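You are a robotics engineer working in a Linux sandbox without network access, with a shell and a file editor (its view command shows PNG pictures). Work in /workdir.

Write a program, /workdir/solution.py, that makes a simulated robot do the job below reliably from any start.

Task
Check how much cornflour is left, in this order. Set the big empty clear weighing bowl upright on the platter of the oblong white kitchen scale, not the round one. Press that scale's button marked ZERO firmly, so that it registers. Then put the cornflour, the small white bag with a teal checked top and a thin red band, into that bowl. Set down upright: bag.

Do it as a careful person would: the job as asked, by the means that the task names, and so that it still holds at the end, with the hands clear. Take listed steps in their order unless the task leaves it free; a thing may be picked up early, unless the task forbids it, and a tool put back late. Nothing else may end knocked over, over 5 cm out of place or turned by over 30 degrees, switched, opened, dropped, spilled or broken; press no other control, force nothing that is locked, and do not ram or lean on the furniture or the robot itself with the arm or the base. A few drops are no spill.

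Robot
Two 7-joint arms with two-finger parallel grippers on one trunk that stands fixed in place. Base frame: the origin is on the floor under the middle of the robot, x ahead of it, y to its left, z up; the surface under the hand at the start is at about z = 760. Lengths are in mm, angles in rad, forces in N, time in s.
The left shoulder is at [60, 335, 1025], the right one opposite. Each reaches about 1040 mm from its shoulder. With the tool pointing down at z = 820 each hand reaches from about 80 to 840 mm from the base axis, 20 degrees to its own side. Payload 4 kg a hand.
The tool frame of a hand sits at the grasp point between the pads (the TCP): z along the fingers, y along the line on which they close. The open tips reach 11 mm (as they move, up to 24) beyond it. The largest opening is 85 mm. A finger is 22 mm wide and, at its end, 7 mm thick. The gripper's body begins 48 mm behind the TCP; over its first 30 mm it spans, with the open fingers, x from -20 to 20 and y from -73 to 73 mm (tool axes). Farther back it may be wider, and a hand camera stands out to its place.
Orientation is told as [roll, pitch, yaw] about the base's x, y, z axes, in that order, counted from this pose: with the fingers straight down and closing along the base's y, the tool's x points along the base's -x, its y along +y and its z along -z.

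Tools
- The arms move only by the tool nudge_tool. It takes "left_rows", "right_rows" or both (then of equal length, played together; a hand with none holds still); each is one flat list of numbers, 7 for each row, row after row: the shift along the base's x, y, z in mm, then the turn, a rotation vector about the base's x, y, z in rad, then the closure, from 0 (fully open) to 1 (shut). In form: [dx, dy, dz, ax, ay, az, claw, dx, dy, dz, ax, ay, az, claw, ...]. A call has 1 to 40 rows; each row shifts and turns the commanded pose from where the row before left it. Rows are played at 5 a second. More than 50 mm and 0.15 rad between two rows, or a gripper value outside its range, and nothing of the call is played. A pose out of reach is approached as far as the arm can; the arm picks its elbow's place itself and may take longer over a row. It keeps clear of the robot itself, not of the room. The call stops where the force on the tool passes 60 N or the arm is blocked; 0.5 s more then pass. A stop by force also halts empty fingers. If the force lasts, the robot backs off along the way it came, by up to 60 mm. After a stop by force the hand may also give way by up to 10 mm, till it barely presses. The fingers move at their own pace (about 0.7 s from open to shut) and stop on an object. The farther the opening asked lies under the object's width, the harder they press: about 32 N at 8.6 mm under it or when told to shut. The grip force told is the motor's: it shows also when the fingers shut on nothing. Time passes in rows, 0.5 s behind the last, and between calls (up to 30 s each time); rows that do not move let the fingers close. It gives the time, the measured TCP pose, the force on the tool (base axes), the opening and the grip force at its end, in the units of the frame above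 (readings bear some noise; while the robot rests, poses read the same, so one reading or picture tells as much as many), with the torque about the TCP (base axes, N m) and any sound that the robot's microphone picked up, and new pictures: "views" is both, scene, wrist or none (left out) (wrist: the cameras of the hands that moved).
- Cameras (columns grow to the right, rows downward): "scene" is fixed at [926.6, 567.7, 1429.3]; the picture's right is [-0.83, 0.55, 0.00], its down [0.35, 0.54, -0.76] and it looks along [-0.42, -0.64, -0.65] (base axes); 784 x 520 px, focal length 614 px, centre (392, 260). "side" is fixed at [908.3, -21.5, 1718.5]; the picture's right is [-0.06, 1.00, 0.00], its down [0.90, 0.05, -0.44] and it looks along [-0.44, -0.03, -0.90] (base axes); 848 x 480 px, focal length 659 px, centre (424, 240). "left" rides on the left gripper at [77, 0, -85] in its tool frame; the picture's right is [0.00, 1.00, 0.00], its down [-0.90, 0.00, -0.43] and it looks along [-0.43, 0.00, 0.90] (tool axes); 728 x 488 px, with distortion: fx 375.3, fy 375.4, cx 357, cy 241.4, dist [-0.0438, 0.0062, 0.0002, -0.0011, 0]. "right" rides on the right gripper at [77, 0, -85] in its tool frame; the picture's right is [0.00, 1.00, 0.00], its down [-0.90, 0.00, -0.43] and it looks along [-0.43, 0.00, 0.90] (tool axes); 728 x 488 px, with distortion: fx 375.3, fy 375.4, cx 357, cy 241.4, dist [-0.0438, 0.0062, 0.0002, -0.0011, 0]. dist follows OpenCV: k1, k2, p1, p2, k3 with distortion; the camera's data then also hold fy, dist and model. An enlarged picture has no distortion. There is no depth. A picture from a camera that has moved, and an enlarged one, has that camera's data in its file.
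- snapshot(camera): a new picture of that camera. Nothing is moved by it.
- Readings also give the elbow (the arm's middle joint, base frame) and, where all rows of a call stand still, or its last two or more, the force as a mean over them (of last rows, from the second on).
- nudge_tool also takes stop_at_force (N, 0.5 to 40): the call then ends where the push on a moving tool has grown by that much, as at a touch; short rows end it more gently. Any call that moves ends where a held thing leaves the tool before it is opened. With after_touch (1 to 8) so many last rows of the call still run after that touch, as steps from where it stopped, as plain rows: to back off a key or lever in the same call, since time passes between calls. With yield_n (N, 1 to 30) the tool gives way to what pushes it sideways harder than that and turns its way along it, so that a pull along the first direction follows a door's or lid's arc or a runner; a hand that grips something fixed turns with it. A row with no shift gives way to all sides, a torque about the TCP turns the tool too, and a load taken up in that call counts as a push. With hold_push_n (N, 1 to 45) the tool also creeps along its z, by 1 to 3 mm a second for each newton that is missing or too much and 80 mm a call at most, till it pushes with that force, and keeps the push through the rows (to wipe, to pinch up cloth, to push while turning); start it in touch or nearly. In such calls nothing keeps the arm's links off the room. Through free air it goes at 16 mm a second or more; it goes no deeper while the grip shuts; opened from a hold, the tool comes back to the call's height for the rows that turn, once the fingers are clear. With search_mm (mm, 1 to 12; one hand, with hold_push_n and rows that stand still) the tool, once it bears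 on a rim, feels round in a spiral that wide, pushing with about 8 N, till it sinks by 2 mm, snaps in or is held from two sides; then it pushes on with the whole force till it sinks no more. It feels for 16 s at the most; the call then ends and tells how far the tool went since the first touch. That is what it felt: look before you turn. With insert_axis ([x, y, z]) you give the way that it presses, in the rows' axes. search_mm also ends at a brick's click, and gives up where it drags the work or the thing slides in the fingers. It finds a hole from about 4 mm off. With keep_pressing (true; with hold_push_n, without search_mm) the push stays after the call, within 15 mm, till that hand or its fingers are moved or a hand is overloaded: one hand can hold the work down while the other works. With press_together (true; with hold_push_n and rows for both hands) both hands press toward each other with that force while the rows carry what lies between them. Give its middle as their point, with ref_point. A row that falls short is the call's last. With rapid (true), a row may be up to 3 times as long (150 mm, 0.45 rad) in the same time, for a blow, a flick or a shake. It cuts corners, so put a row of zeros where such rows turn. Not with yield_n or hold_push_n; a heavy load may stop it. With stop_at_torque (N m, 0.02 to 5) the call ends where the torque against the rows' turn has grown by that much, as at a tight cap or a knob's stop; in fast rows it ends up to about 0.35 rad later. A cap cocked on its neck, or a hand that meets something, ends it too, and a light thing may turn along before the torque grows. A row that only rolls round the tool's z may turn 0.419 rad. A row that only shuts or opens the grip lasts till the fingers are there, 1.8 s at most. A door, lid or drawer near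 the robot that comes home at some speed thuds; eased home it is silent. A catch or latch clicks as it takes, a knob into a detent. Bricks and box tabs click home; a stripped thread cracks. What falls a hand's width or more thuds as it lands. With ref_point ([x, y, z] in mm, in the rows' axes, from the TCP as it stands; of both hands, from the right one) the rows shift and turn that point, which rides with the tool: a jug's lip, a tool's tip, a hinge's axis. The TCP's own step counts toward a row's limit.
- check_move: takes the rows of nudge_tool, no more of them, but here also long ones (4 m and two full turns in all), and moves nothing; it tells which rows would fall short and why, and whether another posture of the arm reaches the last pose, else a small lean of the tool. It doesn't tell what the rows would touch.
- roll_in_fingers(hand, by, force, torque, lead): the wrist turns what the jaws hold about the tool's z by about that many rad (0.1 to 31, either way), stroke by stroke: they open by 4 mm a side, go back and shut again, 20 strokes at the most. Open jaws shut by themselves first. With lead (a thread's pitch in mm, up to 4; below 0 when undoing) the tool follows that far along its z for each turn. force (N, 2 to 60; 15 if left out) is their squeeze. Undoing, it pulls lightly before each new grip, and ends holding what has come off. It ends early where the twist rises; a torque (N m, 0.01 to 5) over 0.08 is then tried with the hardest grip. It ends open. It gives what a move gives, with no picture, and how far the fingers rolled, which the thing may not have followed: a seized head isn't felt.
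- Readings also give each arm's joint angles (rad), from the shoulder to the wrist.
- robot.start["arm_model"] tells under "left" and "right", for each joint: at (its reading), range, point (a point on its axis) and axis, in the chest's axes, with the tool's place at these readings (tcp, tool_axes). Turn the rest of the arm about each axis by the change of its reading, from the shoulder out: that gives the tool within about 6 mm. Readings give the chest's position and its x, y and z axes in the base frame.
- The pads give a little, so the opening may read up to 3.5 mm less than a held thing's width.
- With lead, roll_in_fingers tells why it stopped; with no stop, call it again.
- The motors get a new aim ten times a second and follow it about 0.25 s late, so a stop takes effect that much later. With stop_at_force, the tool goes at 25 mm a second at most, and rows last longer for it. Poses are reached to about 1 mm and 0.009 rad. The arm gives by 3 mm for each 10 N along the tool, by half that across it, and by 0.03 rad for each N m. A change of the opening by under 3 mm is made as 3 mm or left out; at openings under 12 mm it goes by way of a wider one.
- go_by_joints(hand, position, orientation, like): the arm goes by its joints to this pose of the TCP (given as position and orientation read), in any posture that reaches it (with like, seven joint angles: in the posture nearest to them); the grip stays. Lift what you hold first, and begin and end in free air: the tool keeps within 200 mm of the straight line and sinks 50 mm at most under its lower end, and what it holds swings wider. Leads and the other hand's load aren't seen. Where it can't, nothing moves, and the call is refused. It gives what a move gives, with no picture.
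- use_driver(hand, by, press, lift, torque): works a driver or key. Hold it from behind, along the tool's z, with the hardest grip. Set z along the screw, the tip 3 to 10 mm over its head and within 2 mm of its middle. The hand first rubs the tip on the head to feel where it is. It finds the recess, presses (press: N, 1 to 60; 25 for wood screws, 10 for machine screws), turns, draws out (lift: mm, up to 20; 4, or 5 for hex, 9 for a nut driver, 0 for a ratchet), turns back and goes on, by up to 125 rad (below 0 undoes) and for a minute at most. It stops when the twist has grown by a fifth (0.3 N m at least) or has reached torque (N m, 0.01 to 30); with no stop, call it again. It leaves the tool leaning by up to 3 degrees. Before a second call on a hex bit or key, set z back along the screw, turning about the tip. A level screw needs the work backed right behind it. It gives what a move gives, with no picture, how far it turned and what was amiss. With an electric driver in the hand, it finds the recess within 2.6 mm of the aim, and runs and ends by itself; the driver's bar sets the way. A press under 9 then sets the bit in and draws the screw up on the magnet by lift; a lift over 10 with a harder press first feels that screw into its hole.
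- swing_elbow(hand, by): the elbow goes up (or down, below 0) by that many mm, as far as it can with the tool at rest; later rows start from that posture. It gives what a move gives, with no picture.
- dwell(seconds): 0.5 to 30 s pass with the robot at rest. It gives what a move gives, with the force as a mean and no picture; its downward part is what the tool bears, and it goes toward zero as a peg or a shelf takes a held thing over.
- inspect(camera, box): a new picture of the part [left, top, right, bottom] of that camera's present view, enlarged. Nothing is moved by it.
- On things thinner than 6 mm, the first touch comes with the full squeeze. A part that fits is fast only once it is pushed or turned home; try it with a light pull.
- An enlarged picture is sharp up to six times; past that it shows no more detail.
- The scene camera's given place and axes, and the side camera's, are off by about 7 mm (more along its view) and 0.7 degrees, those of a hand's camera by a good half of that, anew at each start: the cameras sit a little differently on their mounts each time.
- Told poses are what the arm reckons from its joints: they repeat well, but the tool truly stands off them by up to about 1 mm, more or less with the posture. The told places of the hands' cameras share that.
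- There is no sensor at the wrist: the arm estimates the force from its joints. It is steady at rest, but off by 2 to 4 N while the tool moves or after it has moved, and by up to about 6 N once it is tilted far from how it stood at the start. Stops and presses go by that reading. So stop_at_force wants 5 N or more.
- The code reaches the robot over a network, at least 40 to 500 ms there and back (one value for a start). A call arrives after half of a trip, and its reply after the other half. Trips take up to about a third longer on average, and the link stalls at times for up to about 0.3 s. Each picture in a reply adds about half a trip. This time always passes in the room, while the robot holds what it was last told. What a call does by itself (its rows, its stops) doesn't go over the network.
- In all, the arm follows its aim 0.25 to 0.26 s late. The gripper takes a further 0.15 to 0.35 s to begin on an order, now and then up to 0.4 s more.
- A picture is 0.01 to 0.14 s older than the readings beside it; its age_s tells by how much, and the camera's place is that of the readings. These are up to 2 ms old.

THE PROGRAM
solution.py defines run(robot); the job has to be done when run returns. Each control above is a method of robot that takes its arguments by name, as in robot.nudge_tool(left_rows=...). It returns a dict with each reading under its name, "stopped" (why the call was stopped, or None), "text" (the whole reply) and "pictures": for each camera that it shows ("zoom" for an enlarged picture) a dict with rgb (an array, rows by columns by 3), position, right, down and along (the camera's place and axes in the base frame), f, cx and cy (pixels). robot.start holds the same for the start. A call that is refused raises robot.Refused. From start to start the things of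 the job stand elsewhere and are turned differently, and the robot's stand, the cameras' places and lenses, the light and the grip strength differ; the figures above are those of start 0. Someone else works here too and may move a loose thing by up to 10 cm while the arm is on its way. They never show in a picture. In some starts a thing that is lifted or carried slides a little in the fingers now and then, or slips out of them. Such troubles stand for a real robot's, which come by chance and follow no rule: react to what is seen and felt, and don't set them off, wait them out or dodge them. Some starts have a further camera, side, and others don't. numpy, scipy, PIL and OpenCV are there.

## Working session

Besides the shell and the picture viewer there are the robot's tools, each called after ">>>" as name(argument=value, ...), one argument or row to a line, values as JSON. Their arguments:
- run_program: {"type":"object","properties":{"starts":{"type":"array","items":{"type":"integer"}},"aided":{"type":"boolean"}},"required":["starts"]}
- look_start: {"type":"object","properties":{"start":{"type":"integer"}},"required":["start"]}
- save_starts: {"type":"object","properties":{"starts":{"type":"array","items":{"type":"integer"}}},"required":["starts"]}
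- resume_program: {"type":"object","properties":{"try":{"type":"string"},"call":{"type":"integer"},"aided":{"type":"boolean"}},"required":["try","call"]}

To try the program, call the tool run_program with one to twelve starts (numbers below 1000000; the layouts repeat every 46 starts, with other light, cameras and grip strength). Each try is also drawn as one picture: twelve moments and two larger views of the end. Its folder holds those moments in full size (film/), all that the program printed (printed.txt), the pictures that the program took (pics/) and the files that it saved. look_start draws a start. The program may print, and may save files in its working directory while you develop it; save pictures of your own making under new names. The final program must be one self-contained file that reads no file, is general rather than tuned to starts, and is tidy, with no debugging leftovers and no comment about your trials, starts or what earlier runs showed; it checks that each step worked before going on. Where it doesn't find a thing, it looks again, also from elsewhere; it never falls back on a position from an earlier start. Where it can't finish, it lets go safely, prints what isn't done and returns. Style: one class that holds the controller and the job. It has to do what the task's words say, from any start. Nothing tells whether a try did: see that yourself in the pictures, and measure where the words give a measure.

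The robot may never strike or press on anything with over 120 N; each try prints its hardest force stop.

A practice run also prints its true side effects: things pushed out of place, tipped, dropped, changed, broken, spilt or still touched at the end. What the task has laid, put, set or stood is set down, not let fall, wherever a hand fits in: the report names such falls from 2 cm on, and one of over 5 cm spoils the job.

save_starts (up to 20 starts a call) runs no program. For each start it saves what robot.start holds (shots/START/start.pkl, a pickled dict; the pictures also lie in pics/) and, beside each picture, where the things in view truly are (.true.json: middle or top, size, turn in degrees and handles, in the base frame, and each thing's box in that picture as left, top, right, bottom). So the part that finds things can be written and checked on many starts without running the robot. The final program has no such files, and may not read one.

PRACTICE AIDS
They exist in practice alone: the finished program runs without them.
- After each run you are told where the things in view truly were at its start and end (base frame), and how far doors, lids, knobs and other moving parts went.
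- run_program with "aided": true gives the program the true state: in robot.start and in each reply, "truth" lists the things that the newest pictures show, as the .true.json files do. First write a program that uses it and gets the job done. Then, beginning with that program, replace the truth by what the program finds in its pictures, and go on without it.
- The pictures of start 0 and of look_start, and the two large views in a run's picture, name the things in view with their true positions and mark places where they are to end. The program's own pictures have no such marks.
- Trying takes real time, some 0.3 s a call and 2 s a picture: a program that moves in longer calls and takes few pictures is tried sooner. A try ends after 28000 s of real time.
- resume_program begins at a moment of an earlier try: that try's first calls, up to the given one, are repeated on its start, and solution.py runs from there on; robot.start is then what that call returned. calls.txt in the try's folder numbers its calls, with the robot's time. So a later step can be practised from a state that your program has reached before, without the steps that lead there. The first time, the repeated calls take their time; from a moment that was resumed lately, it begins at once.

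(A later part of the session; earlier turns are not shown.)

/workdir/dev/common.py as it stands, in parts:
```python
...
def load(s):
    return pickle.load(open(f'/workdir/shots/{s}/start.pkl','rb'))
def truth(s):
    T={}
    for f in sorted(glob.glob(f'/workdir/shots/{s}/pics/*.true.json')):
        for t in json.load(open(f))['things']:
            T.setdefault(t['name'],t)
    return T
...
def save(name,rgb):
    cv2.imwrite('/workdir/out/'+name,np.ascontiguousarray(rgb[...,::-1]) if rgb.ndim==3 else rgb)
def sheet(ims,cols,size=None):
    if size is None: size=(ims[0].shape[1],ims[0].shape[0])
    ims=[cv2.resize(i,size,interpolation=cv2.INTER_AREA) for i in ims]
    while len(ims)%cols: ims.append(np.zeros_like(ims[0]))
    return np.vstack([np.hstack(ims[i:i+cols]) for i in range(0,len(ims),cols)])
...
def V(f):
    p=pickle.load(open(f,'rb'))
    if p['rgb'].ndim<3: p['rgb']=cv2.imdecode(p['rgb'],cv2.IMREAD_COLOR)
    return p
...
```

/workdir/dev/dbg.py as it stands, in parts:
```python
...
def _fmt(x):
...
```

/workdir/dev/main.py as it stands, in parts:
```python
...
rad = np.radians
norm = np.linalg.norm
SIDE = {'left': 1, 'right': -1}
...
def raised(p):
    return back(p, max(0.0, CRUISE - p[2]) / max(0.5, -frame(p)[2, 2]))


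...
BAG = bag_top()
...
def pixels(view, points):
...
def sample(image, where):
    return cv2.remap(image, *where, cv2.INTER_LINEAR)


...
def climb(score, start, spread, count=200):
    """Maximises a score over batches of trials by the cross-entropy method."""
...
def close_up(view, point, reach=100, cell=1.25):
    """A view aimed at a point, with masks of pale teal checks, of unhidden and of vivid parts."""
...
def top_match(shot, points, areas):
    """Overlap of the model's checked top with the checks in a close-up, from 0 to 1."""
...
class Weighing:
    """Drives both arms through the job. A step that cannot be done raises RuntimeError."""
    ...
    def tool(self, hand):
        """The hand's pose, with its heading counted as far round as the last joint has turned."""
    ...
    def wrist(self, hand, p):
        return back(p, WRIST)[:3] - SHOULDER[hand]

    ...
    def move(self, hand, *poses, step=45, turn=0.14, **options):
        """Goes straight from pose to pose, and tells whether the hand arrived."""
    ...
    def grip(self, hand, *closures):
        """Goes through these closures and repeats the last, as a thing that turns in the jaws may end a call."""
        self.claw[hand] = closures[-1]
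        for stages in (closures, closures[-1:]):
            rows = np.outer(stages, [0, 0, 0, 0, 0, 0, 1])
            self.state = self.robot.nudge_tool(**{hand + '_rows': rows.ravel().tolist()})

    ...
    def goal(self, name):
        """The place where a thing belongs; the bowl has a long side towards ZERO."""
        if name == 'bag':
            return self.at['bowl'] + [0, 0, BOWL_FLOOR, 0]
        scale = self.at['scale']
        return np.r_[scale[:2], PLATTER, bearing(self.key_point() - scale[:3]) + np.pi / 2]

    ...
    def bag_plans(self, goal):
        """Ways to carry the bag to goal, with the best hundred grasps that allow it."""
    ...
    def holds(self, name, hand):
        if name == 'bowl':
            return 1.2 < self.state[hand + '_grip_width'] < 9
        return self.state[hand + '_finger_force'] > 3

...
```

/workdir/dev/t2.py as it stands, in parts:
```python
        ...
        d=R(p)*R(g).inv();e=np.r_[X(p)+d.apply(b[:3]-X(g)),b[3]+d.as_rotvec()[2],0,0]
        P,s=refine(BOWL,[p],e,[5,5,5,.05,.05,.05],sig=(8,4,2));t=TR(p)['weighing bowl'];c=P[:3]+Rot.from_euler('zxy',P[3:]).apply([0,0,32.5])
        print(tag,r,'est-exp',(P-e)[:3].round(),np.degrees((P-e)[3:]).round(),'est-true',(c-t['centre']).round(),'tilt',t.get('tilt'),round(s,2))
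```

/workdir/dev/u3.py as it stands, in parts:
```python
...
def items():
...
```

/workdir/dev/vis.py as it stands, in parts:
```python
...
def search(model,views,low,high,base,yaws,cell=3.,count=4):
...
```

View /workdir/out/z4.png

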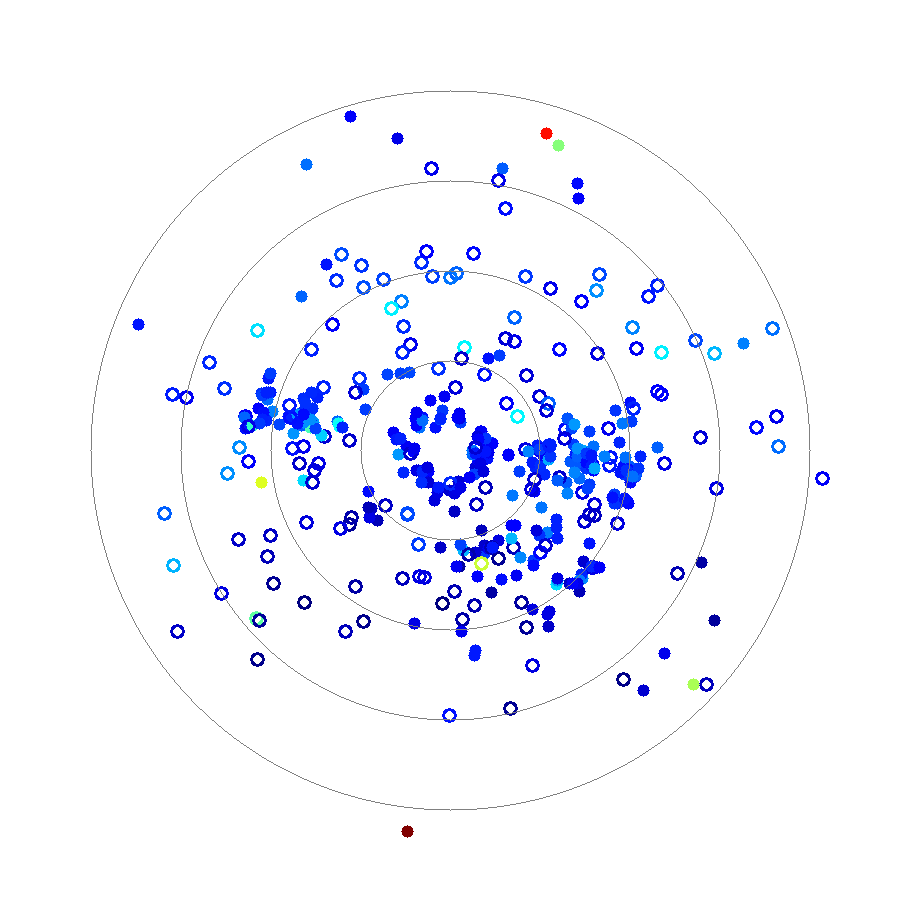

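```bash
cd /workdir/dev; cat > z2.py <<'EOF'
from common import *
import sys
sys.path.insert(0,'.');import main as M
from scipy.spatial.transform import Rotation as R
def fit(run,ns,start):
    vs=[V(glob.glob(f'/workdir/runs/{run}/v{n:03d}_*.pkl')[0]) for n in ns]
    shots=[M.close_up(v,np.r_[start[:2],start[2]+90]) for v in vs]
    c=np.array([0,5,90.])
    def geo(P):
        Rm=R.from_euler('ZXY',P[:,3:6]).as_matrix()
        return np.einsum('nij,kj->nki',Rm,M.BAG[:,0]-c)+P[:,None,:3]+[0,0,90],np.einsum('nij,kj->nki',Rm,M.BAG[:,1])
    def each(P):
        pts,ar=geo(P);return np.array([M.top_match(s,pts,ar) for s in shots])
    res=[]
    for flip in(0,np.pi):
      for t in(-.6,-.3,0,.3,.6):
        b=np.array(start,float);b[3]+=flip;b[4]=t
        for k in range(2): b,m=M.climb(lambda P:each(P).mean(0),b,[6,6,4,.1,.12,.1],200)
        res.append((m,b))
        print(run,np.round(b[:3]),np.round(np.degrees(b[3:])),round(m,2),np.round(each(b[None])[:,0],2))
    b=max(res,key=lambda r:r[0])[1];ims=[]
    for s,v in zip(shots,vs):
        m=np.arange(-100+.625,100,1.25);pt=np.r_[start[:2],start[2]+90]
        rgb=M.sample(v['rgb'],M.pixels(v,pt+m[:,None]*s['right']+m[:,None,None]*s['down']));rgb=cv2.resize(rgb,None,fx=2,fy=2)
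        cs,_=cv2.findContours(np.uint8(cv2.resize(s['checks'],None,fx=2,fy=2)>.5),cv2.RETR_LIST,cv2.CHAIN_APPROX_NONE);cv2.drawContours(rgb,cs,-1,(0,0,255),1)
        for u,w in zip(*M.pixels(s,geo(b[None])[0][0])):cv2.circle(rgb,(int(2*u+1),int(2*w+1)),0,(255,0,0),1)
        ims.append(rgb)
    save('z2.png',sheet(ims,4))
fit('035_start3',[21,22,23,24,28,29,30,31],[868,263,760,np.radians(130),0,0])
EOF
python z2.py
```

```text
035_start3 [865. 261. 758.] [123.  12.   9.] 0.65 [0.64 0.74 0.67 0.44 0.65 0.74 0.71 0.64]
035_start3 [866. 261. 758.] [123.  13.   8.] 0.65 [0.64 0.75 0.67 0.44 0.65 0.74 0.71 0.64]
035_start3 [866. 261. 758.] [123.  12.   9.] 0.65 [0.64 0.74 0.67 0.44 0.65 0.74 0.71 0.64]
035_start3 [866. 260. 758.] [123.  13.   9.] 0.65 [0.64 0.74 0.67 0.44 0.65 0.74 0.71 0.64]
035_start3 [866. 260. 758.] [122.  13.   9.] 0.65 [0.64 0.74 0.67 0.44 0.65 0.74 0.71 0.64]
035_start3 [866. 254. 758.] [318.  21. -41.] 0.63 [0.63 0.71 0.59 0.4  0.65 0.69 0.71 0.64]
035_start3 [866. 254. 758.] [318.  22. -41.] 0.63 [0.63 0.71 0.59 0.4  0.65 0.69 0.72 0.64]
035_start3 [866. 254. 757.] [319.  23. -42.] 0.63 [0.63 0.71 0.59 0.41 0.65 0.68 0.71 0.64]
035_start3 [866. 254. 758.] [317.  20. -37.] 0.63 [0.63 0.74 0.59 0.4  0.64 0.68 0.71 0.63]
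035_start3 [866. 255. 757.] [318.  22. -38.] 0.63 [0.63 0.73 0.58 0.4  0.65 0.68 0.71 0.63]
```

View /workdir/out/z2.png

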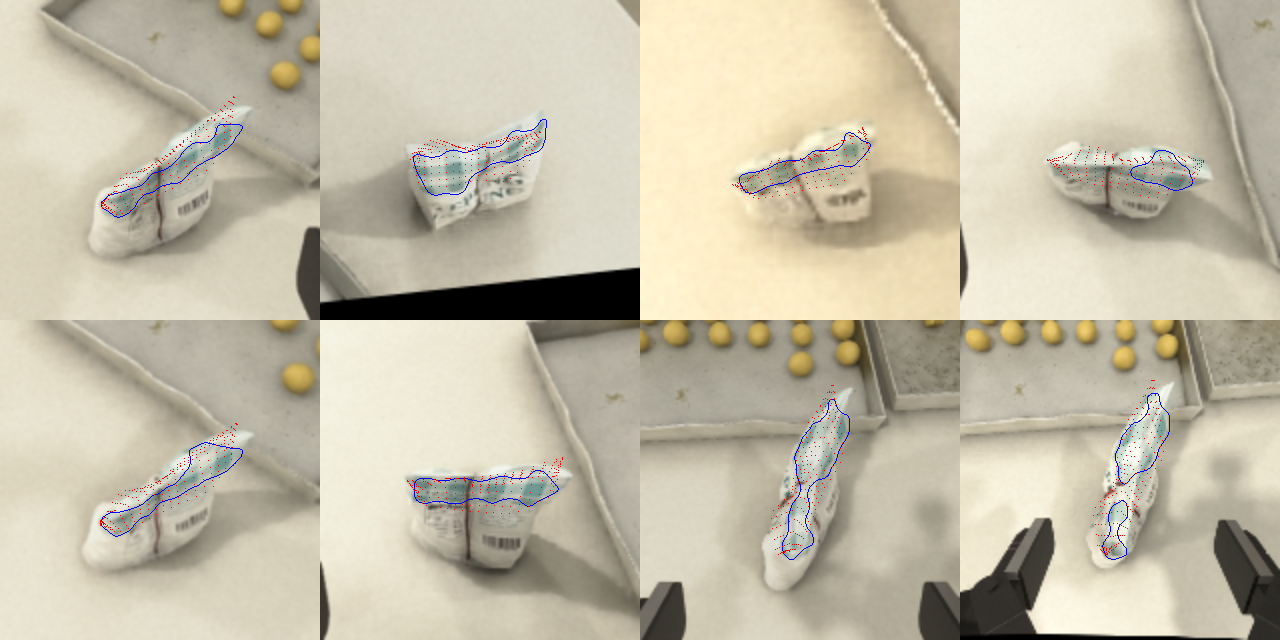

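```bash
cd /workdir; cat > dev/inject2.py <<'EOF'


# ======== development only: one fault per try ========
_once=set()
def _first(k):
    if k in _once:return False
    _once.add(k);return True
def _mode(self):
    t={x['name']:x for x in self.robot.start['truth']}
    for key,m in MODES.items():
        if 'weighing bowl' in t and np.abs(np.array(t['weighing bowl']['centre'][:2])-key).max()<2:return m
_carry0=Weighing.carry
def _carry(self,name,hand,path):
    m=_mode(self)
    if m and m[0]=='lose' and m[1]==name and _first('lose') and self.holds(name,hand):
        c=self.claw[hand];print('lost',name,'at',m[2]);print('LOSING',name,file=_LOG)
        self.move(hand,*path[:m[2]+1],step=30,turn=0.12)
        self.grip(hand,0.8 if name=='bowl' else 0.5)
        if path[m[2]+1:]:self.move(hand,*path[m[2]+1:],step=30,turn=0.12)
        self.grip(hand,c)
        return self.holds(name,hand)
    return _carry0(self,name,hand,path)
Weighing.carry=_carry
_sd0=Weighing.set_down
def _sd(self,name,hand,last):
    m=_mode(self)
    if m and m[0]=='off' and m[1]==name and _first('off'):
        print('off',m);last=last+[*m[2],0,0,0,0]
    return _sd0(self,name,hand,last)
Weighing.set_down=_sd
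for _nm in('bowl','bag'):
    def _w(_nm=_nm):
        f=getattr(Weighing,_nm+'_plans')
        def g(self,goal):
            m=_mode(self)
            if m and m[0]=='stage' and m[1]==_nm and _first('stage'):
                print('staging',_nm);return []
            return f(self,goal)
        setattr(Weighing,_nm+'_plans',g)
    _w()
EOF
cat > dev/modes.py <<'EOF'
import sys;sys.path.insert(0,'/workdir/dev')
from common import *
def write(M):
    print('MODES='+repr({tuple(truth(s)['weighing bowl']['centre'][:2]):m for s,m in M.items()}))
write(eval(sys.argv[1]))
EOF
(cat dev/main.py dev/dbg.py dev/inject2.py; python dev/modes.py "{0:('lose','bowl',1),1:('lose','bowl',6),2:('lose','bag',0),3:('lose','bag',6),4:('off','bowl',(20,15)),5:('stage','bag'),6:('lose','bag',2),7:('off','bowl',(-22,10))}") > solution.py; tail -1 solution.py
```

```text
MODES={(590.0, 69.0): ('lose', 'bowl', 1), (523.0, 116.0): ('lose', 'bowl', 6), (582.0, 100.0): ('lose', 'bag', 0), (511.0, 18.0): ('lose', 'bag', 6), (599.0, 84.0): ('off', 'bowl', (20, 15)), (589.0, 110.0): ('stage', 'bag'), (565.0, 158.0): ('lose', 'bag', 2), (311.0, 443.0): ('off', 'bowl', (-22, 10))}
```

>>> run_program(
  starts=[0,1,2,3,4,5,6,7],
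  aided=true,
)

```text
start 0: the program ran to its end; ended at 168 s after 96 calls; force stops 0; side effects: none; picture: runs/036_start0/film.png
truly, at the start (base frame, mm): weighing bowl middle [590.0, 69.0, 793.0], turned 134.0 degrees; scale platter top [700.0, -321.0, 800.0], turned -135.0 degrees; scale zero button middle [675.0, -220.0, 787.0], slid to -0.0 (shut 0.0, open 2.0); cornflour bag middle [712.0, 244.0, 822.0], turned -117.0 degrees; scale bowl top [590.0, 69.0, 764.0], turned 134.0 degrees; kitchen scale middle [707.0, -288.0, 780.0], turned 171.0 degrees; scale power button middle [761.0, -233.0, 787.0], slid to -0.0 (shut 0.0, open 2.0); round scale tare button middle [756.0, -410.0, 782.0], slid to -0.0 (shut 0.0, open 2.0); spatula middle [821.0, -146.0, 766.0], turned -48.0 degrees; round scale power button middle [782.0, -410.0, 782.0], slid to -0.0 (shut 0.0, open 2.0)
truly, at the end (base frame, mm): weighing bowl middle [699.0, -321.0, 833.0], turned 16.0 degrees; scale platter top [700.0, -321.0, 800.0], turned -135.0 degrees; scale zero button middle [675.0, -220.0, 787.0], slid to -0.0 (shut 0.0, open 2.0); cornflour bag middle [702.0, -325.0, 866.0]; scale bowl top [699.0, -321.0, 804.0], turned 16.0 degrees
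truly, parts that move: scale zero button slides from 0 (shut) to 2 (open) mm: -0 at the start, -0 to 1.5 on the way, -0 at the end; scale power button slides from 0 (shut) to 2 (open) mm: -0 at the start, -0 to -0 on the way, -0 at the end; round scale tare button slides from 0 (shut) to 2 (open) mm: -0 at the start, -0 to -0 on the way, -0 at the end; round scale power button slides from 0 (shut) to 2 (open) mm: -0 at the start, -0 to -0 on the way, -0 at the end
lost bowl at 1
Done: the cornflour stands in the bowl on the zeroed scale.

start 1: the program ran to its end; ended at 177 s after 95 calls; force stops 0; side effects: none; picture: runs/036_start1/film.png
truly, at the start (base frame, mm): weighing bowl middle [523.0, 116.0, 793.0], turned -49.0 degrees; scale platter top [700.0, -250.0, 800.0], turned -135.0 degrees; scale zero button middle [675.0, -149.0, 787.0], slid to -0.0 (shut 0.0, open 2.0); cornflour bag middle [892.0, 373.0, 822.0], turned -118.0 degrees; scale bowl top [523.0, 116.0, 764.0], turned -49.0 degrees; kitchen scale middle [707.0, -218.0, 780.0], turned 171.0 degrees; scale power button middle [761.0, -163.0, 787.0], slid to -0.0 (shut 0.0, open 2.0)
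truly, at the end (base frame, mm): weighing bowl middle [699.0, -250.0, 833.0], turned 16.0 degrees; scale platter top [700.0, -250.0, 800.0], turned -135.0 degrees; scale zero button middle [675.0, -149.0, 787.0], slid to -0.0 (shut 0.0, open 2.0); cornflour bag middle [696.0, -259.0, 866.0]; scale bowl top [699.0, -250.0, 804.0], turned 16.0 degrees
truly, parts that move: scale zero button slides from 0 (shut) to 2 (open) mm: -0 at the start, -0 to 1.5 on the way, -0 at the end; scale power button slides from 0 (shut) to 2 (open) mm: -0 at the start, -0 to -0 on the way, -0 at the end; round scale tare button slides from 0 (shut) to 2 (open) mm: -0 at the start, -0 to -0 on the way, -0 at the end; round scale power button slides from 0 (shut) to 2 (open) mm: -0 at the start, -0 to -0 on the way, -0 at the end
lost bowl at 6
Done: the cornflour stands in the bowl on the zeroed scale.

start 2: the program ran to its end; ended at 484 s after 1354 calls; force stops 0; side effects: cornflour tipped; cornflour was dropped, not set down; cornflour bag was let fall 18 cm into its place; picture: runs/036_start2/film.png
truly, at the start (base frame, mm): weighing bowl middle [582.0, 100.0, 793.0], turned 157.0 degrees; scale platter top [665.0, -286.0, 800.0], turned -135.0 degrees; scale zero button middle [639.0, -184.0, 787.0], slid to -0.0 (shut 0.0, open 2.0); cornflour bag middle [723.0, 380.0, 822.0], turned 138.0 degrees; scale bowl top [582.0, 100.0, 764.0], turned 157.0 degrees; kitchen scale middle [672.0, -253.0, 780.0], turned 171.0 degrees; scale power button middle [726.0, -198.0, 787.0], slid to -0.0 (shut 0.0, open 2.0)
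truly, at the end (base frame, mm): weighing bowl middle [665.0, -287.0, 833.0], turned -165.0 degrees; scale platter top [665.0, -286.0, 800.0], turned -135.0 degrees; scale zero button middle [639.0, -184.0, 787.0], slid to -0.0 (shut 0.0, open 2.0); cornflour bag middle [790.0, 408.0, 780.0]; scale bowl top [665.0, -287.0, 804.0], turned -165.0 degrees
truly, parts that move: scale zero button slides from 0 (shut) to 2 (open) mm: -0 at the start, -0 to 1.5 on the way, -0 at the end; scale power button slides from 0 (shut) to 2 (open) mm: -0 at the start, -0 to -0 on the way, -0 at the end; round scale tare button slides from 0 (shut) to 2 (open) mm: -0 at the start, -0 to -0 on the way, -0 at the end; round scale power button slides from 0 (shut) to 2 (open) mm: -0 at the start, -0 to -0 on the way, -0 at the end
lost bag at 0
Stopped, as the bag is not seen standing anywhere. Not done: stand the cornflour in the bowl; leave the bowl on the platter.

start 3: the program ran to its end; ended at 133 s after 68 calls; force stops 0; side effects: cornflour was dropped, not set down; cornflour bag was let fall 8 cm into its place; picture: runs/036_start3/film.png
truly, at the start (base frame, mm): weighing bowl middle [511.0, 18.0, 793.0], turned 85.0 degrees; scale platter top [700.0, -321.0, 800.0], turned -135.0 degrees; scale zero button middle [675.0, -220.0, 787.0], slid to -0.0 (shut 0.0, open 2.0); cornflour bag middle [876.0, 286.0, 822.0], turned 115.0 degrees; scale bowl top [511.0, 18.0, 764.0], turned 85.0 degrees
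truly, at the end (base frame, mm): weighing bowl middle [701.0, -321.0, 833.0], turned 16.0 degrees; scale platter top [700.0, -321.0, 800.0], turned -135.0 degrees; scale zero button middle [675.0, -220.0, 787.0], slid to -0.0 (shut 0.0, open 2.0); cornflour bag middle [711.0, -328.0, 866.0]; scale bowl top [701.0, -321.0, 804.0], turned 16.0 degrees
truly, parts that move: scale zero button slides from 0 (shut) to 2 (open) mm: -0 at the start, -0 to 1.5 on the way, -0 at the end; scale power button slides from 0 (shut) to 2 (open) mm: -0 at the start, -0 to -0 on the way, -0 at the end; round scale tare button slides from 0 (shut) to 2 (open) mm: -0 at the start, -0 to -0 on the way, -0 at the end; round scale power button slides from 0 (shut) to 2 (open) mm: -0 at the start, -0 to -0 on the way, -0 at the end
lost bag at 6
Done: the cornflour stands in the bowl on the zeroed scale.

start 4: the program ran to its end; ended at 151 s after 86 calls; force stops 0; side effects: none; picture: runs/036_start4/film.png
truly, at the start (base frame, mm): weighing bowl middle [599.0, 84.0, 793.0], turned 91.0 degrees; scale platter top [665.0, -356.0, 800.0], turned -135.0 degrees; scale zero button middle [639.0, -255.0, 787.0], slid to -0.0 (shut 0.0, open 2.0); cornflour bag middle [851.0, 321.0, 822.0], turned -40.0 degrees; scale bowl top [599.0, 84.0, 764.0], turned 91.0 degrees; kitchen scale middle [672.0, -324.0, 780.0], turned 171.0 degrees; scale power button middle [726.0, -269.0, 787.0], slid to -0.0 (shut 0.0, open 2.0); spatula middle [786.0, -181.0, 766.0], turned -48.0 degrees; round scale tare button middle [720.0, -445.0, 782.0], slid to -0.0 (shut 0.0, open 2.0); round scale power button middle [746.0, -445.0, 782.0], slid to -0.0 (shut 0.0, open 2.0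); dough piece middle [857.0, -185.0, 771.0]; dough piece middle [863.0, -150.0, 773.0]
truly, at the end (base frame, mm): weighing bowl middle [665.0, -356.0, 833.0], turned 15.0 degrees; scale platter top [665.0, -356.0, 800.0], turned -135.0 degrees; scale zero button middle [639.0, -255.0, 787.0], slid to -0.0 (shut 0.0, open 2.0); cornflour bag middle [666.0, -356.0, 866.0]; scale bowl top [665.0, -356.0, 804.0], turned 15.0 degrees
truly, parts that move: scale zero button slides from 0 (shut) to 2 (open) mm: -0 at the start, -0 to 1.5 on the way, -0 at the end; scale power button slides from 0 (shut) to 2 (open) mm: -0 at the start, -0 to -0 on the way, -0 at the end; round scale tare button slides from 0 (shut) to 2 (open) mm: -0 at the start, -0 to -0 on the way, -0 at the end; round scale power button slides from 0 (shut) to 2 (open) mm: -0 at the start, -0 to -0 on the way, -0 at the end
off ('off', 'bowl', (20, 15))
Done: the cornflour stands in the bowl on the zeroed scale.

start 5: the program ran to its end; ended at 160 s after 86 calls; force stops 0; side effects: none; picture: runs/036_start5/film.png
truly, at the start (base frame, mm): weighing bowl middle [589.0, 110.0, 793.0], turned 20.0 degrees; scale platter top [700.0, -250.0, 800.0], turned -135.0 degrees; scale zero button middle [675.0, -149.0, 787.0], slid to -0.0 (shut 0.0, open 2.0); cornflour bag middle [809.0, 417.0, 822.0], turned -73.0 degrees; scale bowl top [589.0, 110.0, 764.0], turned 20.0 degrees; kitchen scale middle [707.0, -218.0, 780.0], turned 171.0 degrees
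truly, at the end (base frame, mm): weighing bowl middle [701.0, -248.0, 833.0], turned 16.0 degrees; scale platter top [700.0, -250.0, 800.0], turned -135.0 degrees; scale zero button middle [675.0, -149.0, 787.0], slid to -0.0 (shut 0.0, open 2.0); cornflour bag middle [709.0, -246.0, 866.0]; scale bowl top [701.0, -248.0, 804.0], turned 16.0 degrees
truly, parts that move: scale zero button slides from 0 (shut) to 2 (open) mm: -0 at the start, -0 to 1.5 on the way, -0 at the end; scale power button slides from 0 (shut) to 2 (open) mm: -0 at the start, -0 to -0 on the way, -0 at the end; round scale tare button slides from 0 (shut) to 2 (open) mm: -0 at the start, -0 to -0 on the way, -0 at the end; round scale power button slides from 0 (shut) to 2 (open) mm: -0 at the start, -0 to -0 on the way, -0 at the end
staging bag
Done: the cornflour stands in the bowl on the zeroed scale.

start 6: the program ran to its end; ended at 192 s after 95 calls; force stops 0; side effects: none; picture: runs/036_start6/film.png
truly, at the start (base frame, mm): weighing bowl middle [565.0, 158.0, 793.0], turned 133.0 degrees; scale platter top [665.0, -286.0, 800.0], turned -135.0 degrees; scale zero button middle [639.0, -184.0, 787.0], slid to -0.0 (shut 0.0, open 2.0); cornflour bag middle [709.0, 260.0, 822.0], turned 123.0 degrees; scale bowl top [565.0, 158.0, 764.0], turned 133.0 degrees; kitchen scale middle [672.0, -253.0, 780.0], turned 171.0 degrees; scale power button middle [726.0, -198.0, 787.0], slid to -0.0 (shut 0.0, open 2.0)
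truly, at the end (base frame, mm): weighing bowl middle [666.0, -286.0, 833.0], turned 16.0 degrees; scale platter top [665.0, -286.0, 800.0], turned -135.0 degrees; scale zero button middle [639.0, -184.0, 787.0], slid to -0.0 (shut 0.0, open 2.0); cornflour bag middle [662.0, -287.0, 866.0]; scale bowl top [666.0, -286.0, 804.0], turned 16.0 degrees
truly, parts that move: scale zero button slides from 0 (shut) to 2 (open) mm: -0 at the start, -0 to 1.5 on the way, -0 at the end; scale power button slides from 0 (shut) to 2 (open) mm: -0 at the start, -0 to -0 on the way, -0 at the end; round scale tare button slides from 0 (shut) to 2 (open) mm: -0 at the start, -0 to -0 on the way, -0 at the end; round scale power button slides from 0 (shut) to 2 (open) mm: -0 at the start, -0 to -0 on the way, -0 at the end
lost bag at 2
Done: the cornflour stands in the bowl on the zeroed scale.

start 7: the program ran to its end; ended at 135 s after 84 calls; force stops 0; side effects: none; picture: runs/036_start7/film.png
truly, at the start (base frame, mm): weighing bowl middle [311.0, 443.0, 793.0], turned 140.0 degrees; scale platter top [672.0, 218.0, 800.0], turned -90.0 degrees; scale zero button middle [582.0, 271.0, 787.0], slid to -0.0 (shut 0.0, open 2.0); cornflour bag middle [281.0, 860.0, 822.0], turned 76.0 degrees; scale bowl top [311.0, 443.0, 764.0], turned 140.0 degrees; dough piece middle [655.0, 520.0, 772.0]; spatula middle [634.0, 428.0, 766.0], turned -3.0 degrees; dough ball middle [582.0, 694.0, 773.0]; dough piece middle [651.0, 579.0, 770.0]; dough piece middle [667.0, 503.0, 773.0]; work tray middle [658.0, 519.0, 774.0], turned -86.0 degrees
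truly, at the end (base frame, mm): weighing bowl middle [671.0, 218.0, 833.0], turned -120.0 degrees; scale platter top [672.0, 218.0, 800.0], turned -90.0 degrees; scale zero button middle [583.0, 271.0, 787.0], slid to -0.0 (shut 0.0, open 2.0); cornflour bag middle [663.0, 218.0, 866.0]; scale bowl top [671.0, 218.0, 804.0], turned -120.0 degrees; dough ball middle [582.0, 694.0, 773.0]; dough ball middle [564.0, 747.0, 773.0]; dough ball middle [624.0, 697.0, 774.0]; dough ball middle [612.0, 744.0, 774.0]; dough piece middle [651.0, 579.0, 770.0]; dough piece middle [655.0, 520.0, 772.0]; work tray middle [658.0, 519.0, 774.0], turned -86.0 degrees
truly, parts that move: scale zero button slides from 0 (shut) to 2 (open) mm: -0 at the start, -0 to 1.5 on the way, -0 at the end; round scale tare button slides from 0 (shut) to 2 (open) mm: -0 at the start, -0 to -0 on the way, -0 at the end; scale power button slides from 0 (shut) to 2 (open) mm: -0 at the start, -0 to -0 on the way, -0 at the end; round scale power button slides from 0 (shut) to 2 (open) mm: -0 at the start, -0 to -0 on the way, -0 at the end
off ('off', 'bowl', (-22, 10))
Done: the cornflour stands in the bowl on the zeroed scale.
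```

```bash
cd /workdir; cat > dev/z5.py <<'EOF'
import glob,re,os,collections
R={'bowl':[],'bag':[]}
for d in sorted(glob.glob('/workdir/runs/0*_start*')):
    n=int(os.path.basename(d)[:3])
    if n in(35,36) or not os.path.exists(d+'/log.txt'):continue
    L=open(d+'/log.txt').read().split('\n')
    for i,l in enumerate(L):
        m=re.search(r'set_down (\w+)',l)
        if m and i+1<len(L):
            k=re.search(r'SHORT \w+ \[-?\d+,-?\d+,(-?\d+)',L[i+1])
            R[m[1]].append((int(k[1]) if k else 0,os.path.basename(d)))
for k,v in R.items():
    print(k,len(v),sorted(collections.Counter(x for x,_ in v).items()))
    print(sorted(v)[-6:])
EOF
python dev/z5.py; sed -n '/LOSING bag/,$p' runs/036_start2/log.txt | grep -v "reaches no" | cut -c1-130 | head -70; grep -c "reaches no" runs/036_start2/log.txt
```

```text
bowl 71 [(0, 6), (4, 13), (5, 27), (6, 8), (7, 3), (9, 3), (10, 1), (11, 3), (12, 2), (14, 1), (15, 1), (16, 1), (20, 1), (22, 1)]
[(12, '023_start138'), (14, '034_start183'), (15, '018_start133'), (16, '033_start160'), (20, '013_start118'), (22, '034_start190')]
bag 70 [(0, 53), (3, 3), (4, 2), (5, 5), (6, 4), (7, 2), (33, 1)]
[(6, '023_start144'), (6, '033_start154'), (6, '033_start163'), (7, '034_start150'), (7, '034_start173'), (33, '023_start143')]
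LOSING bag
 102  grip left 0.50 w 42.8 f 0.0
 111  grip left 0.87 w 10.7 f 0.1
 116  grip left 0.10 w 77.3 f 0.0
 117 transfer -> False
 117 find bag
 118  begin left ([607,-227,1062,-46,0,45],[607,-227,1062,-46,0,45])
       bag left#17 () 0.1s
 118  sight NOT SEEN bag
      bag scene#18 (([845,375,760,143],0.80),([844,365,760,325],0.75)) 0.2s
      bag side#19 (([805,397,760,141],0.82),([799,388,760,321],0.69)) 0.3s
 129  begin left ([801,396,1033,5,0,25],[801,396,1033,5,0,25])
       bag left#20 (([814,426,760,149],0.77),([815,417,760,330],0.75)) 0.1s
 129 stands_at_goal bag False
 129 transfer bag
 129  begin None NO PLAN
 151  begin left ([811,424,834,-39,0,25],[578,98,974,-24,0,25])
        bag left#21 (([815,419,760,330],0.68),([803,438,760,146],0.66)) 0.1s
 151   sight NOT SEEN bag
 151  close_in GONE
       bag left#22 (([815,418,760,329],0.69),([804,436,760,148],0.67)) 0.1s
 153  sight NOT SEEN bag
 153 transfer -> False
 153 find bag
 156  begin left ([810,425,1033,7,0,25],[810,425,1033,7,0,25])
       bag left#23 (([814,423,760,329],0.76),([815,430,760,149],0.76)) 0.1s
 156 stands_at_goal bag False
 156 transfer bag
 156  begin None NO PLAN
 178  begin left ([801,437,857,-49,0,35],[563,108,997,-24,0,35])
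        bag left#24 (([807,429,760,329],0.74),([805,436,760,145],0.68)) 0.2s
 178   sight NOT SEEN bag
 178  close_in GONE
       bag left#25 (([807,429,760,328],0.75),([804,437,760,145],0.68)) 0.1s
 179  sight NOT SEEN bag
 179 transfer -> False
 179 find bag
 183  begin left ([735,414,1018,7,0,45],[735,414,1018,7,0,45])
       bag left#26 (([803,417,760,332],0.74),([800,426,760,143],0.74)) 0.2s
 183  sight NOT SEEN bag
      bag scene#27 (([846,374,760,143],0.80),([843,366,760,325],0.75)) 0.2s
      bag side#28 (([805,397,760,140],0.83),([800,389,760,321],0.69)) 0.3s
 190  begin left ([726,390,1018,5,0,45],[726,390,1018,5,0,45])
       bag left#29 (([798,422,760,144],0.72),([802,411,760,334],0.71)) 0.1s
 190  sight NOT SEEN bag
 193  begin left ([497,251,1093,-11,0,25],[497,251,1093,-11,0,25])
      bag left#30 (([782,401,760,144],0.69),([782,394,760,1],0.61)) 0.2s
 196  begin left ([779,403,1033,-35,0,25],[779,403,1033,-35,0,25])
       bag left#31 (([809,425,760,146],0.77),([809,415,760,328],0.75)) 0.2s
 196 stands_at_goal bag False
 196 transfer bag
 196  begin None NO PLAN
 217  begin left ([803,426,838,-42,0,35],[575,100,978,-24,0,35])
        bag left#32 (([807,425,760,328],0.71),([803,434,760,144],0.66)) 0.2s
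 217   sight NOT SEEN bag
 217  close_in GONE
       bag left#33 (([807,425,760,328],0.71),([804,433,760,145],0.65)) 0.2s
 218  sight NOT SEEN bag
 218 transfer -> False
 218 find bag
 222  begin left ([679,409,991,7,0,60],[679,409,991,7,0,60])
       bag left#34 (([784,425,760,139],0.66),([788,415,760,344],0.65)) 0.2s
 222  sight NOT SEEN bag
      bag scene#35 (([846,374,760,143],0.80),([843,366,760,325],0.76)) 0.2s
      bag side#36 (([805,396,760,140],0.83),([808,383,760,340],0.68)) 0.3s
 232  begin left ([748,340,1018,45,0,45],[748,340,1018,45,0,45])
       bag left#37 (([799,418,760,141],0.76),([810,401,760,338],0.68)) 0.1s
 232  sight NOT SEEN bag
 236  begin left ([592,232,1077,-11,0,5],[592,232,1077,-11,0,5])
      bag left#38 () 0.1s
1121
```

```bash
cd /workdir; sed -n '66,74p' runs/036_start2/calls.txt | cut -c1-700
```

```text
66 124.7 s snapshot
67 125.3 s check_move
68 129.4 s nudge_tool
69 129.5 s snapshot
70 130.6 s check_move
71 130.9 s check_move
72 131.0 s check_move
73 131.1 s check_move
74 131.2 s check_move
```

```bash
cd /workdir; (cat dev/main.py; cat <<'EOF'

def run(robot):
    w=Weighing.__new__(Weighing);w.robot=robot;w.state=robot.nudge_tool(left_rows=[0]*7);w.claw=dict.fromkeys(SIDE,0.0);w.visited=[]
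    w.at={'bag':np.array([814,426,760,rad(149)]),'bowl':np.array([665,-287,800,rad(15)]),'scale':np.array([665,-286,760,rad(81)])}
    print(w.state['left_joint angles'],w.state['left_elbow'],np.round(w.tool('left'),2),np.round(w.tool('right'),2))
    P=sorted(w.bag_plans(w.goal('bag')),key=lambda p:p[0]);print(len(P))
    for c,hand,poses in P[:2]+P[30:31]:
        print(round(c,1),hand,[np.round(np.r_[p[:3],np.degrees(p[3:]),norm(w.wrist(hand,p))]).astype(int).tolist() for p in (poses[0],poses[1],poses[2],poses[-1])])
        here=w.tool(hand)
        rows=w.rows(hand,[raised(here),raised(poses[0]),*poses],250,0.7)
        try:print(len(rows),robot.check_move(**{hand+'_rows':rows.ravel().tolist()})['text'][:600])
        except robot.Refused as e:print('refused',e)
EOF
) > solution.py
```

```text
(no output)
```

>>> resume_program(
  try="036_start2",
  call=68,
  aided=true,
)

```text
start 2: the program ran to its end; ended at 131 s after 4 calls; force stops 0; side effects: cornflour tipped; cornflour was dropped, not set down; cornflour bag was let fall 18 cm into its place; picture: runs/037_start2/film.png
truly, at the start (base frame, mm): weighing bowl middle [582.0, 100.0, 793.0], turned 157.0 degrees; scale platter top [665.0, -286.0, 800.0], turned -135.0 degrees; scale zero button middle [639.0, -184.0, 787.0], slid to -0.0 (shut 0.0, open 2.0); cornflour bag middle [723.0, 380.0, 822.0], turned 138.0 degrees; scale bowl top [582.0, 100.0, 764.0], turned 157.0 degrees; kitchen scale middle [672.0, -253.0, 780.0], turned 171.0 degrees; scale power button middle [726.0, -198.0, 787.0], slid to -0.0 (shut 0.0, open 2.0)
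truly, at the end (base frame, mm): weighing bowl middle [665.0, -287.0, 833.0], turned -165.0 degrees; scale platter top [665.0, -286.0, 800.0], turned -135.0 degrees; scale zero button middle [639.0, -184.0, 787.0], slid to -0.0 (shut 0.0, open 2.0); cornflour bag middle [790.0, 408.0, 780.0]; scale bowl top [665.0, -287.0, 804.0], turned -165.0 degrees; dough ball middle [963.0, 166.0, 773.0]; dough ball middle [937.0, 115.0, 773.0]; dough ball middle [1029.0, 166.0, 772.0]; dough ball middle [1061.0, 197.0, 774.0]; dough ball middle [994.0, 130.0, 774.0]; tray of dough balls middle [1055.0, 184.0, 774.0], turned -132.0 degrees; dough ball middle [1098.0, 233.0, 773.0]; dough ball middle [1120.0, 272.0, 774.0]; dough ball middle [969.0, 88.0, 774.0]
truly, parts that move: scale zero button slides from 0 (shut) to 2 (open) mm: -0 at the start, -0 to 1.5 on the way, -0 at the end; scale power button slides from 0 (shut) to 2 (open) mm: -0 at the start, -0 to -0 on the way, -0 at the end; round scale tare button slides from 0 (shut) to 2 (open) mm: -0 at the start, -0 to -0 on the way, -0 at the end
[2.74, -0.881, 2.332, 0.819, 0.702, 1.196, -0.257] [362.9, 441.0, 1295.8] [8.0120e+02 3.9810e+02 1.0328e+03 8.0000e-02 0.0000e+00 4.4000e-01] [ 3.3080e+02 -5.9000e+02  1.0605e+03 -6.9000e-01  0.0000e+00  0.0000e+00]
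100
3.1 left [[741, 481, 913, -39, 0, 48, 588], [805, 430, 839, -39, 0, 48, 615], [805, 430, 979, -39, 0, 48, 635], [655, -286, 979, -24, 0, 48, 672]]
12 left hand would fall short: row 11, 12 (row 11: joint 1 at its end (1 is at the shoulder); short by 106.0 mm and 0.035 rad; another posture of the arm reaches the last pose)
3.2 left [[749, 475, 921, -39, 0, 42, 606], [806, 429, 839, -39, 0, 42, 628], [806, 429, 979, -39, 0, 42, 653], [657, -285, 979, -36, 0, 42, 683]]
12 left hand would fall short: row 11, 12 (row 11: joint 1 at its end (1 is at the shoulder); short by 93.0 mm and 0.0 rad; another posture of the arm reaches the last pose)
9.3 left [[771, 495, 918, -49, -12, 42, 713], [807, 428, 838, -49, -12, 42, 706], [807, 428, 978, -49, -12, 42, 727], [658, -285, 978, -48, 0, 42, 679]]
13 left hand would fall short: row 12, 13 (row 12: joint 1 at its end (1 is at the shoulder); short by 65.0 mm and 0.017 rad; another posture of the arm reaches the last pose)
```

```bash
cd /workdir; python - <<'EOF'
import sys;sys.path.insert(0,'dev')
from common import *
s=load(0)
for h in('left','right'):
    m=s['arm_model'][h]
    print(h,{k:v for k,v in m.items() if k!='joints'})
    for j in m['joints']:print(j)
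EOF
for d in runs/0{18,23,33,34,35}_*; do c=$(grep -c "reaches no" $d/log.txt); [ $c -gt 0 ] && echo -n "$(basename $d):$c "; done; echo; grep -l "NO PLAN" runs/*/log.txt
```

```text
left {'at': [0.00506, 0.56444, -0.65223, 1.31807, 0.33737, 1.36886, 2.49373], 'range': [[-3.05433, 3.05433], [-2.19911, 2.19911], [-3.05433, 3.05433], [0.03491, 2.53073], [-3.05433, 3.05433], [-2.04204, 2.04204], [-3.05433, 3.05433]], 'point': [[60.0, 330.0, -128.4], [60.0, 335.4, 0.0], [172.6, 341.2, 177.7], [281.9, 335.6, 357.6], [441.3, 207.2, 317.9], [524.0, 144.4, 296.6], [523.8, 144.2, 129.2]], 'axis': [[0.0, 0.0, -1.0], [0.0051, 1.0, 0.0], [0.535, -0.0027, 0.8449], [0.5168, 0.7921, -0.3247], [0.7809, -0.5916, -0.2004], [0.6038, 0.7971, -0.0005], [-0.0002, -0.0006, -1.0]], 'slides': [False, False, False, False, False, False, False], 'tcp': [523.8, 144.1, -12.9], 'tool_axes': [[-1.0, 0.0004, 0.0002], [0.0004, 1.0, -0.0006], [-0.0002, -0.0006, -1.0]]}
035_start3:4 
runs/036_start2/log.txt
runs/036_start5/log.txtTraceback (most recent call last):
  File "<stdin>", line 7, in <module>
KeyError: 'joints'
```

```bash
cd /workdir; cat >> dev/dbg.py <<'EOF'
_JLOG=open('joints.txt','a',buffering=1)
_mv=Weighing.move
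def _m(self,hand,*a,**k):
    r=_mv(self,hand,*a,**k)
    print('%4.0f'%self.state['time'],hand,_fmt(self.tool(hand)),np.round(self.state[hand+'_joint angles'],2).tolist(),np.round(self.state[hand+'_elbow']).tolist(),file=_JLOG)
    return r
Weighing.move=_m
EOF
cat dev/main.py dev/dbg.py > solution.py
```

```text
(no output)
```

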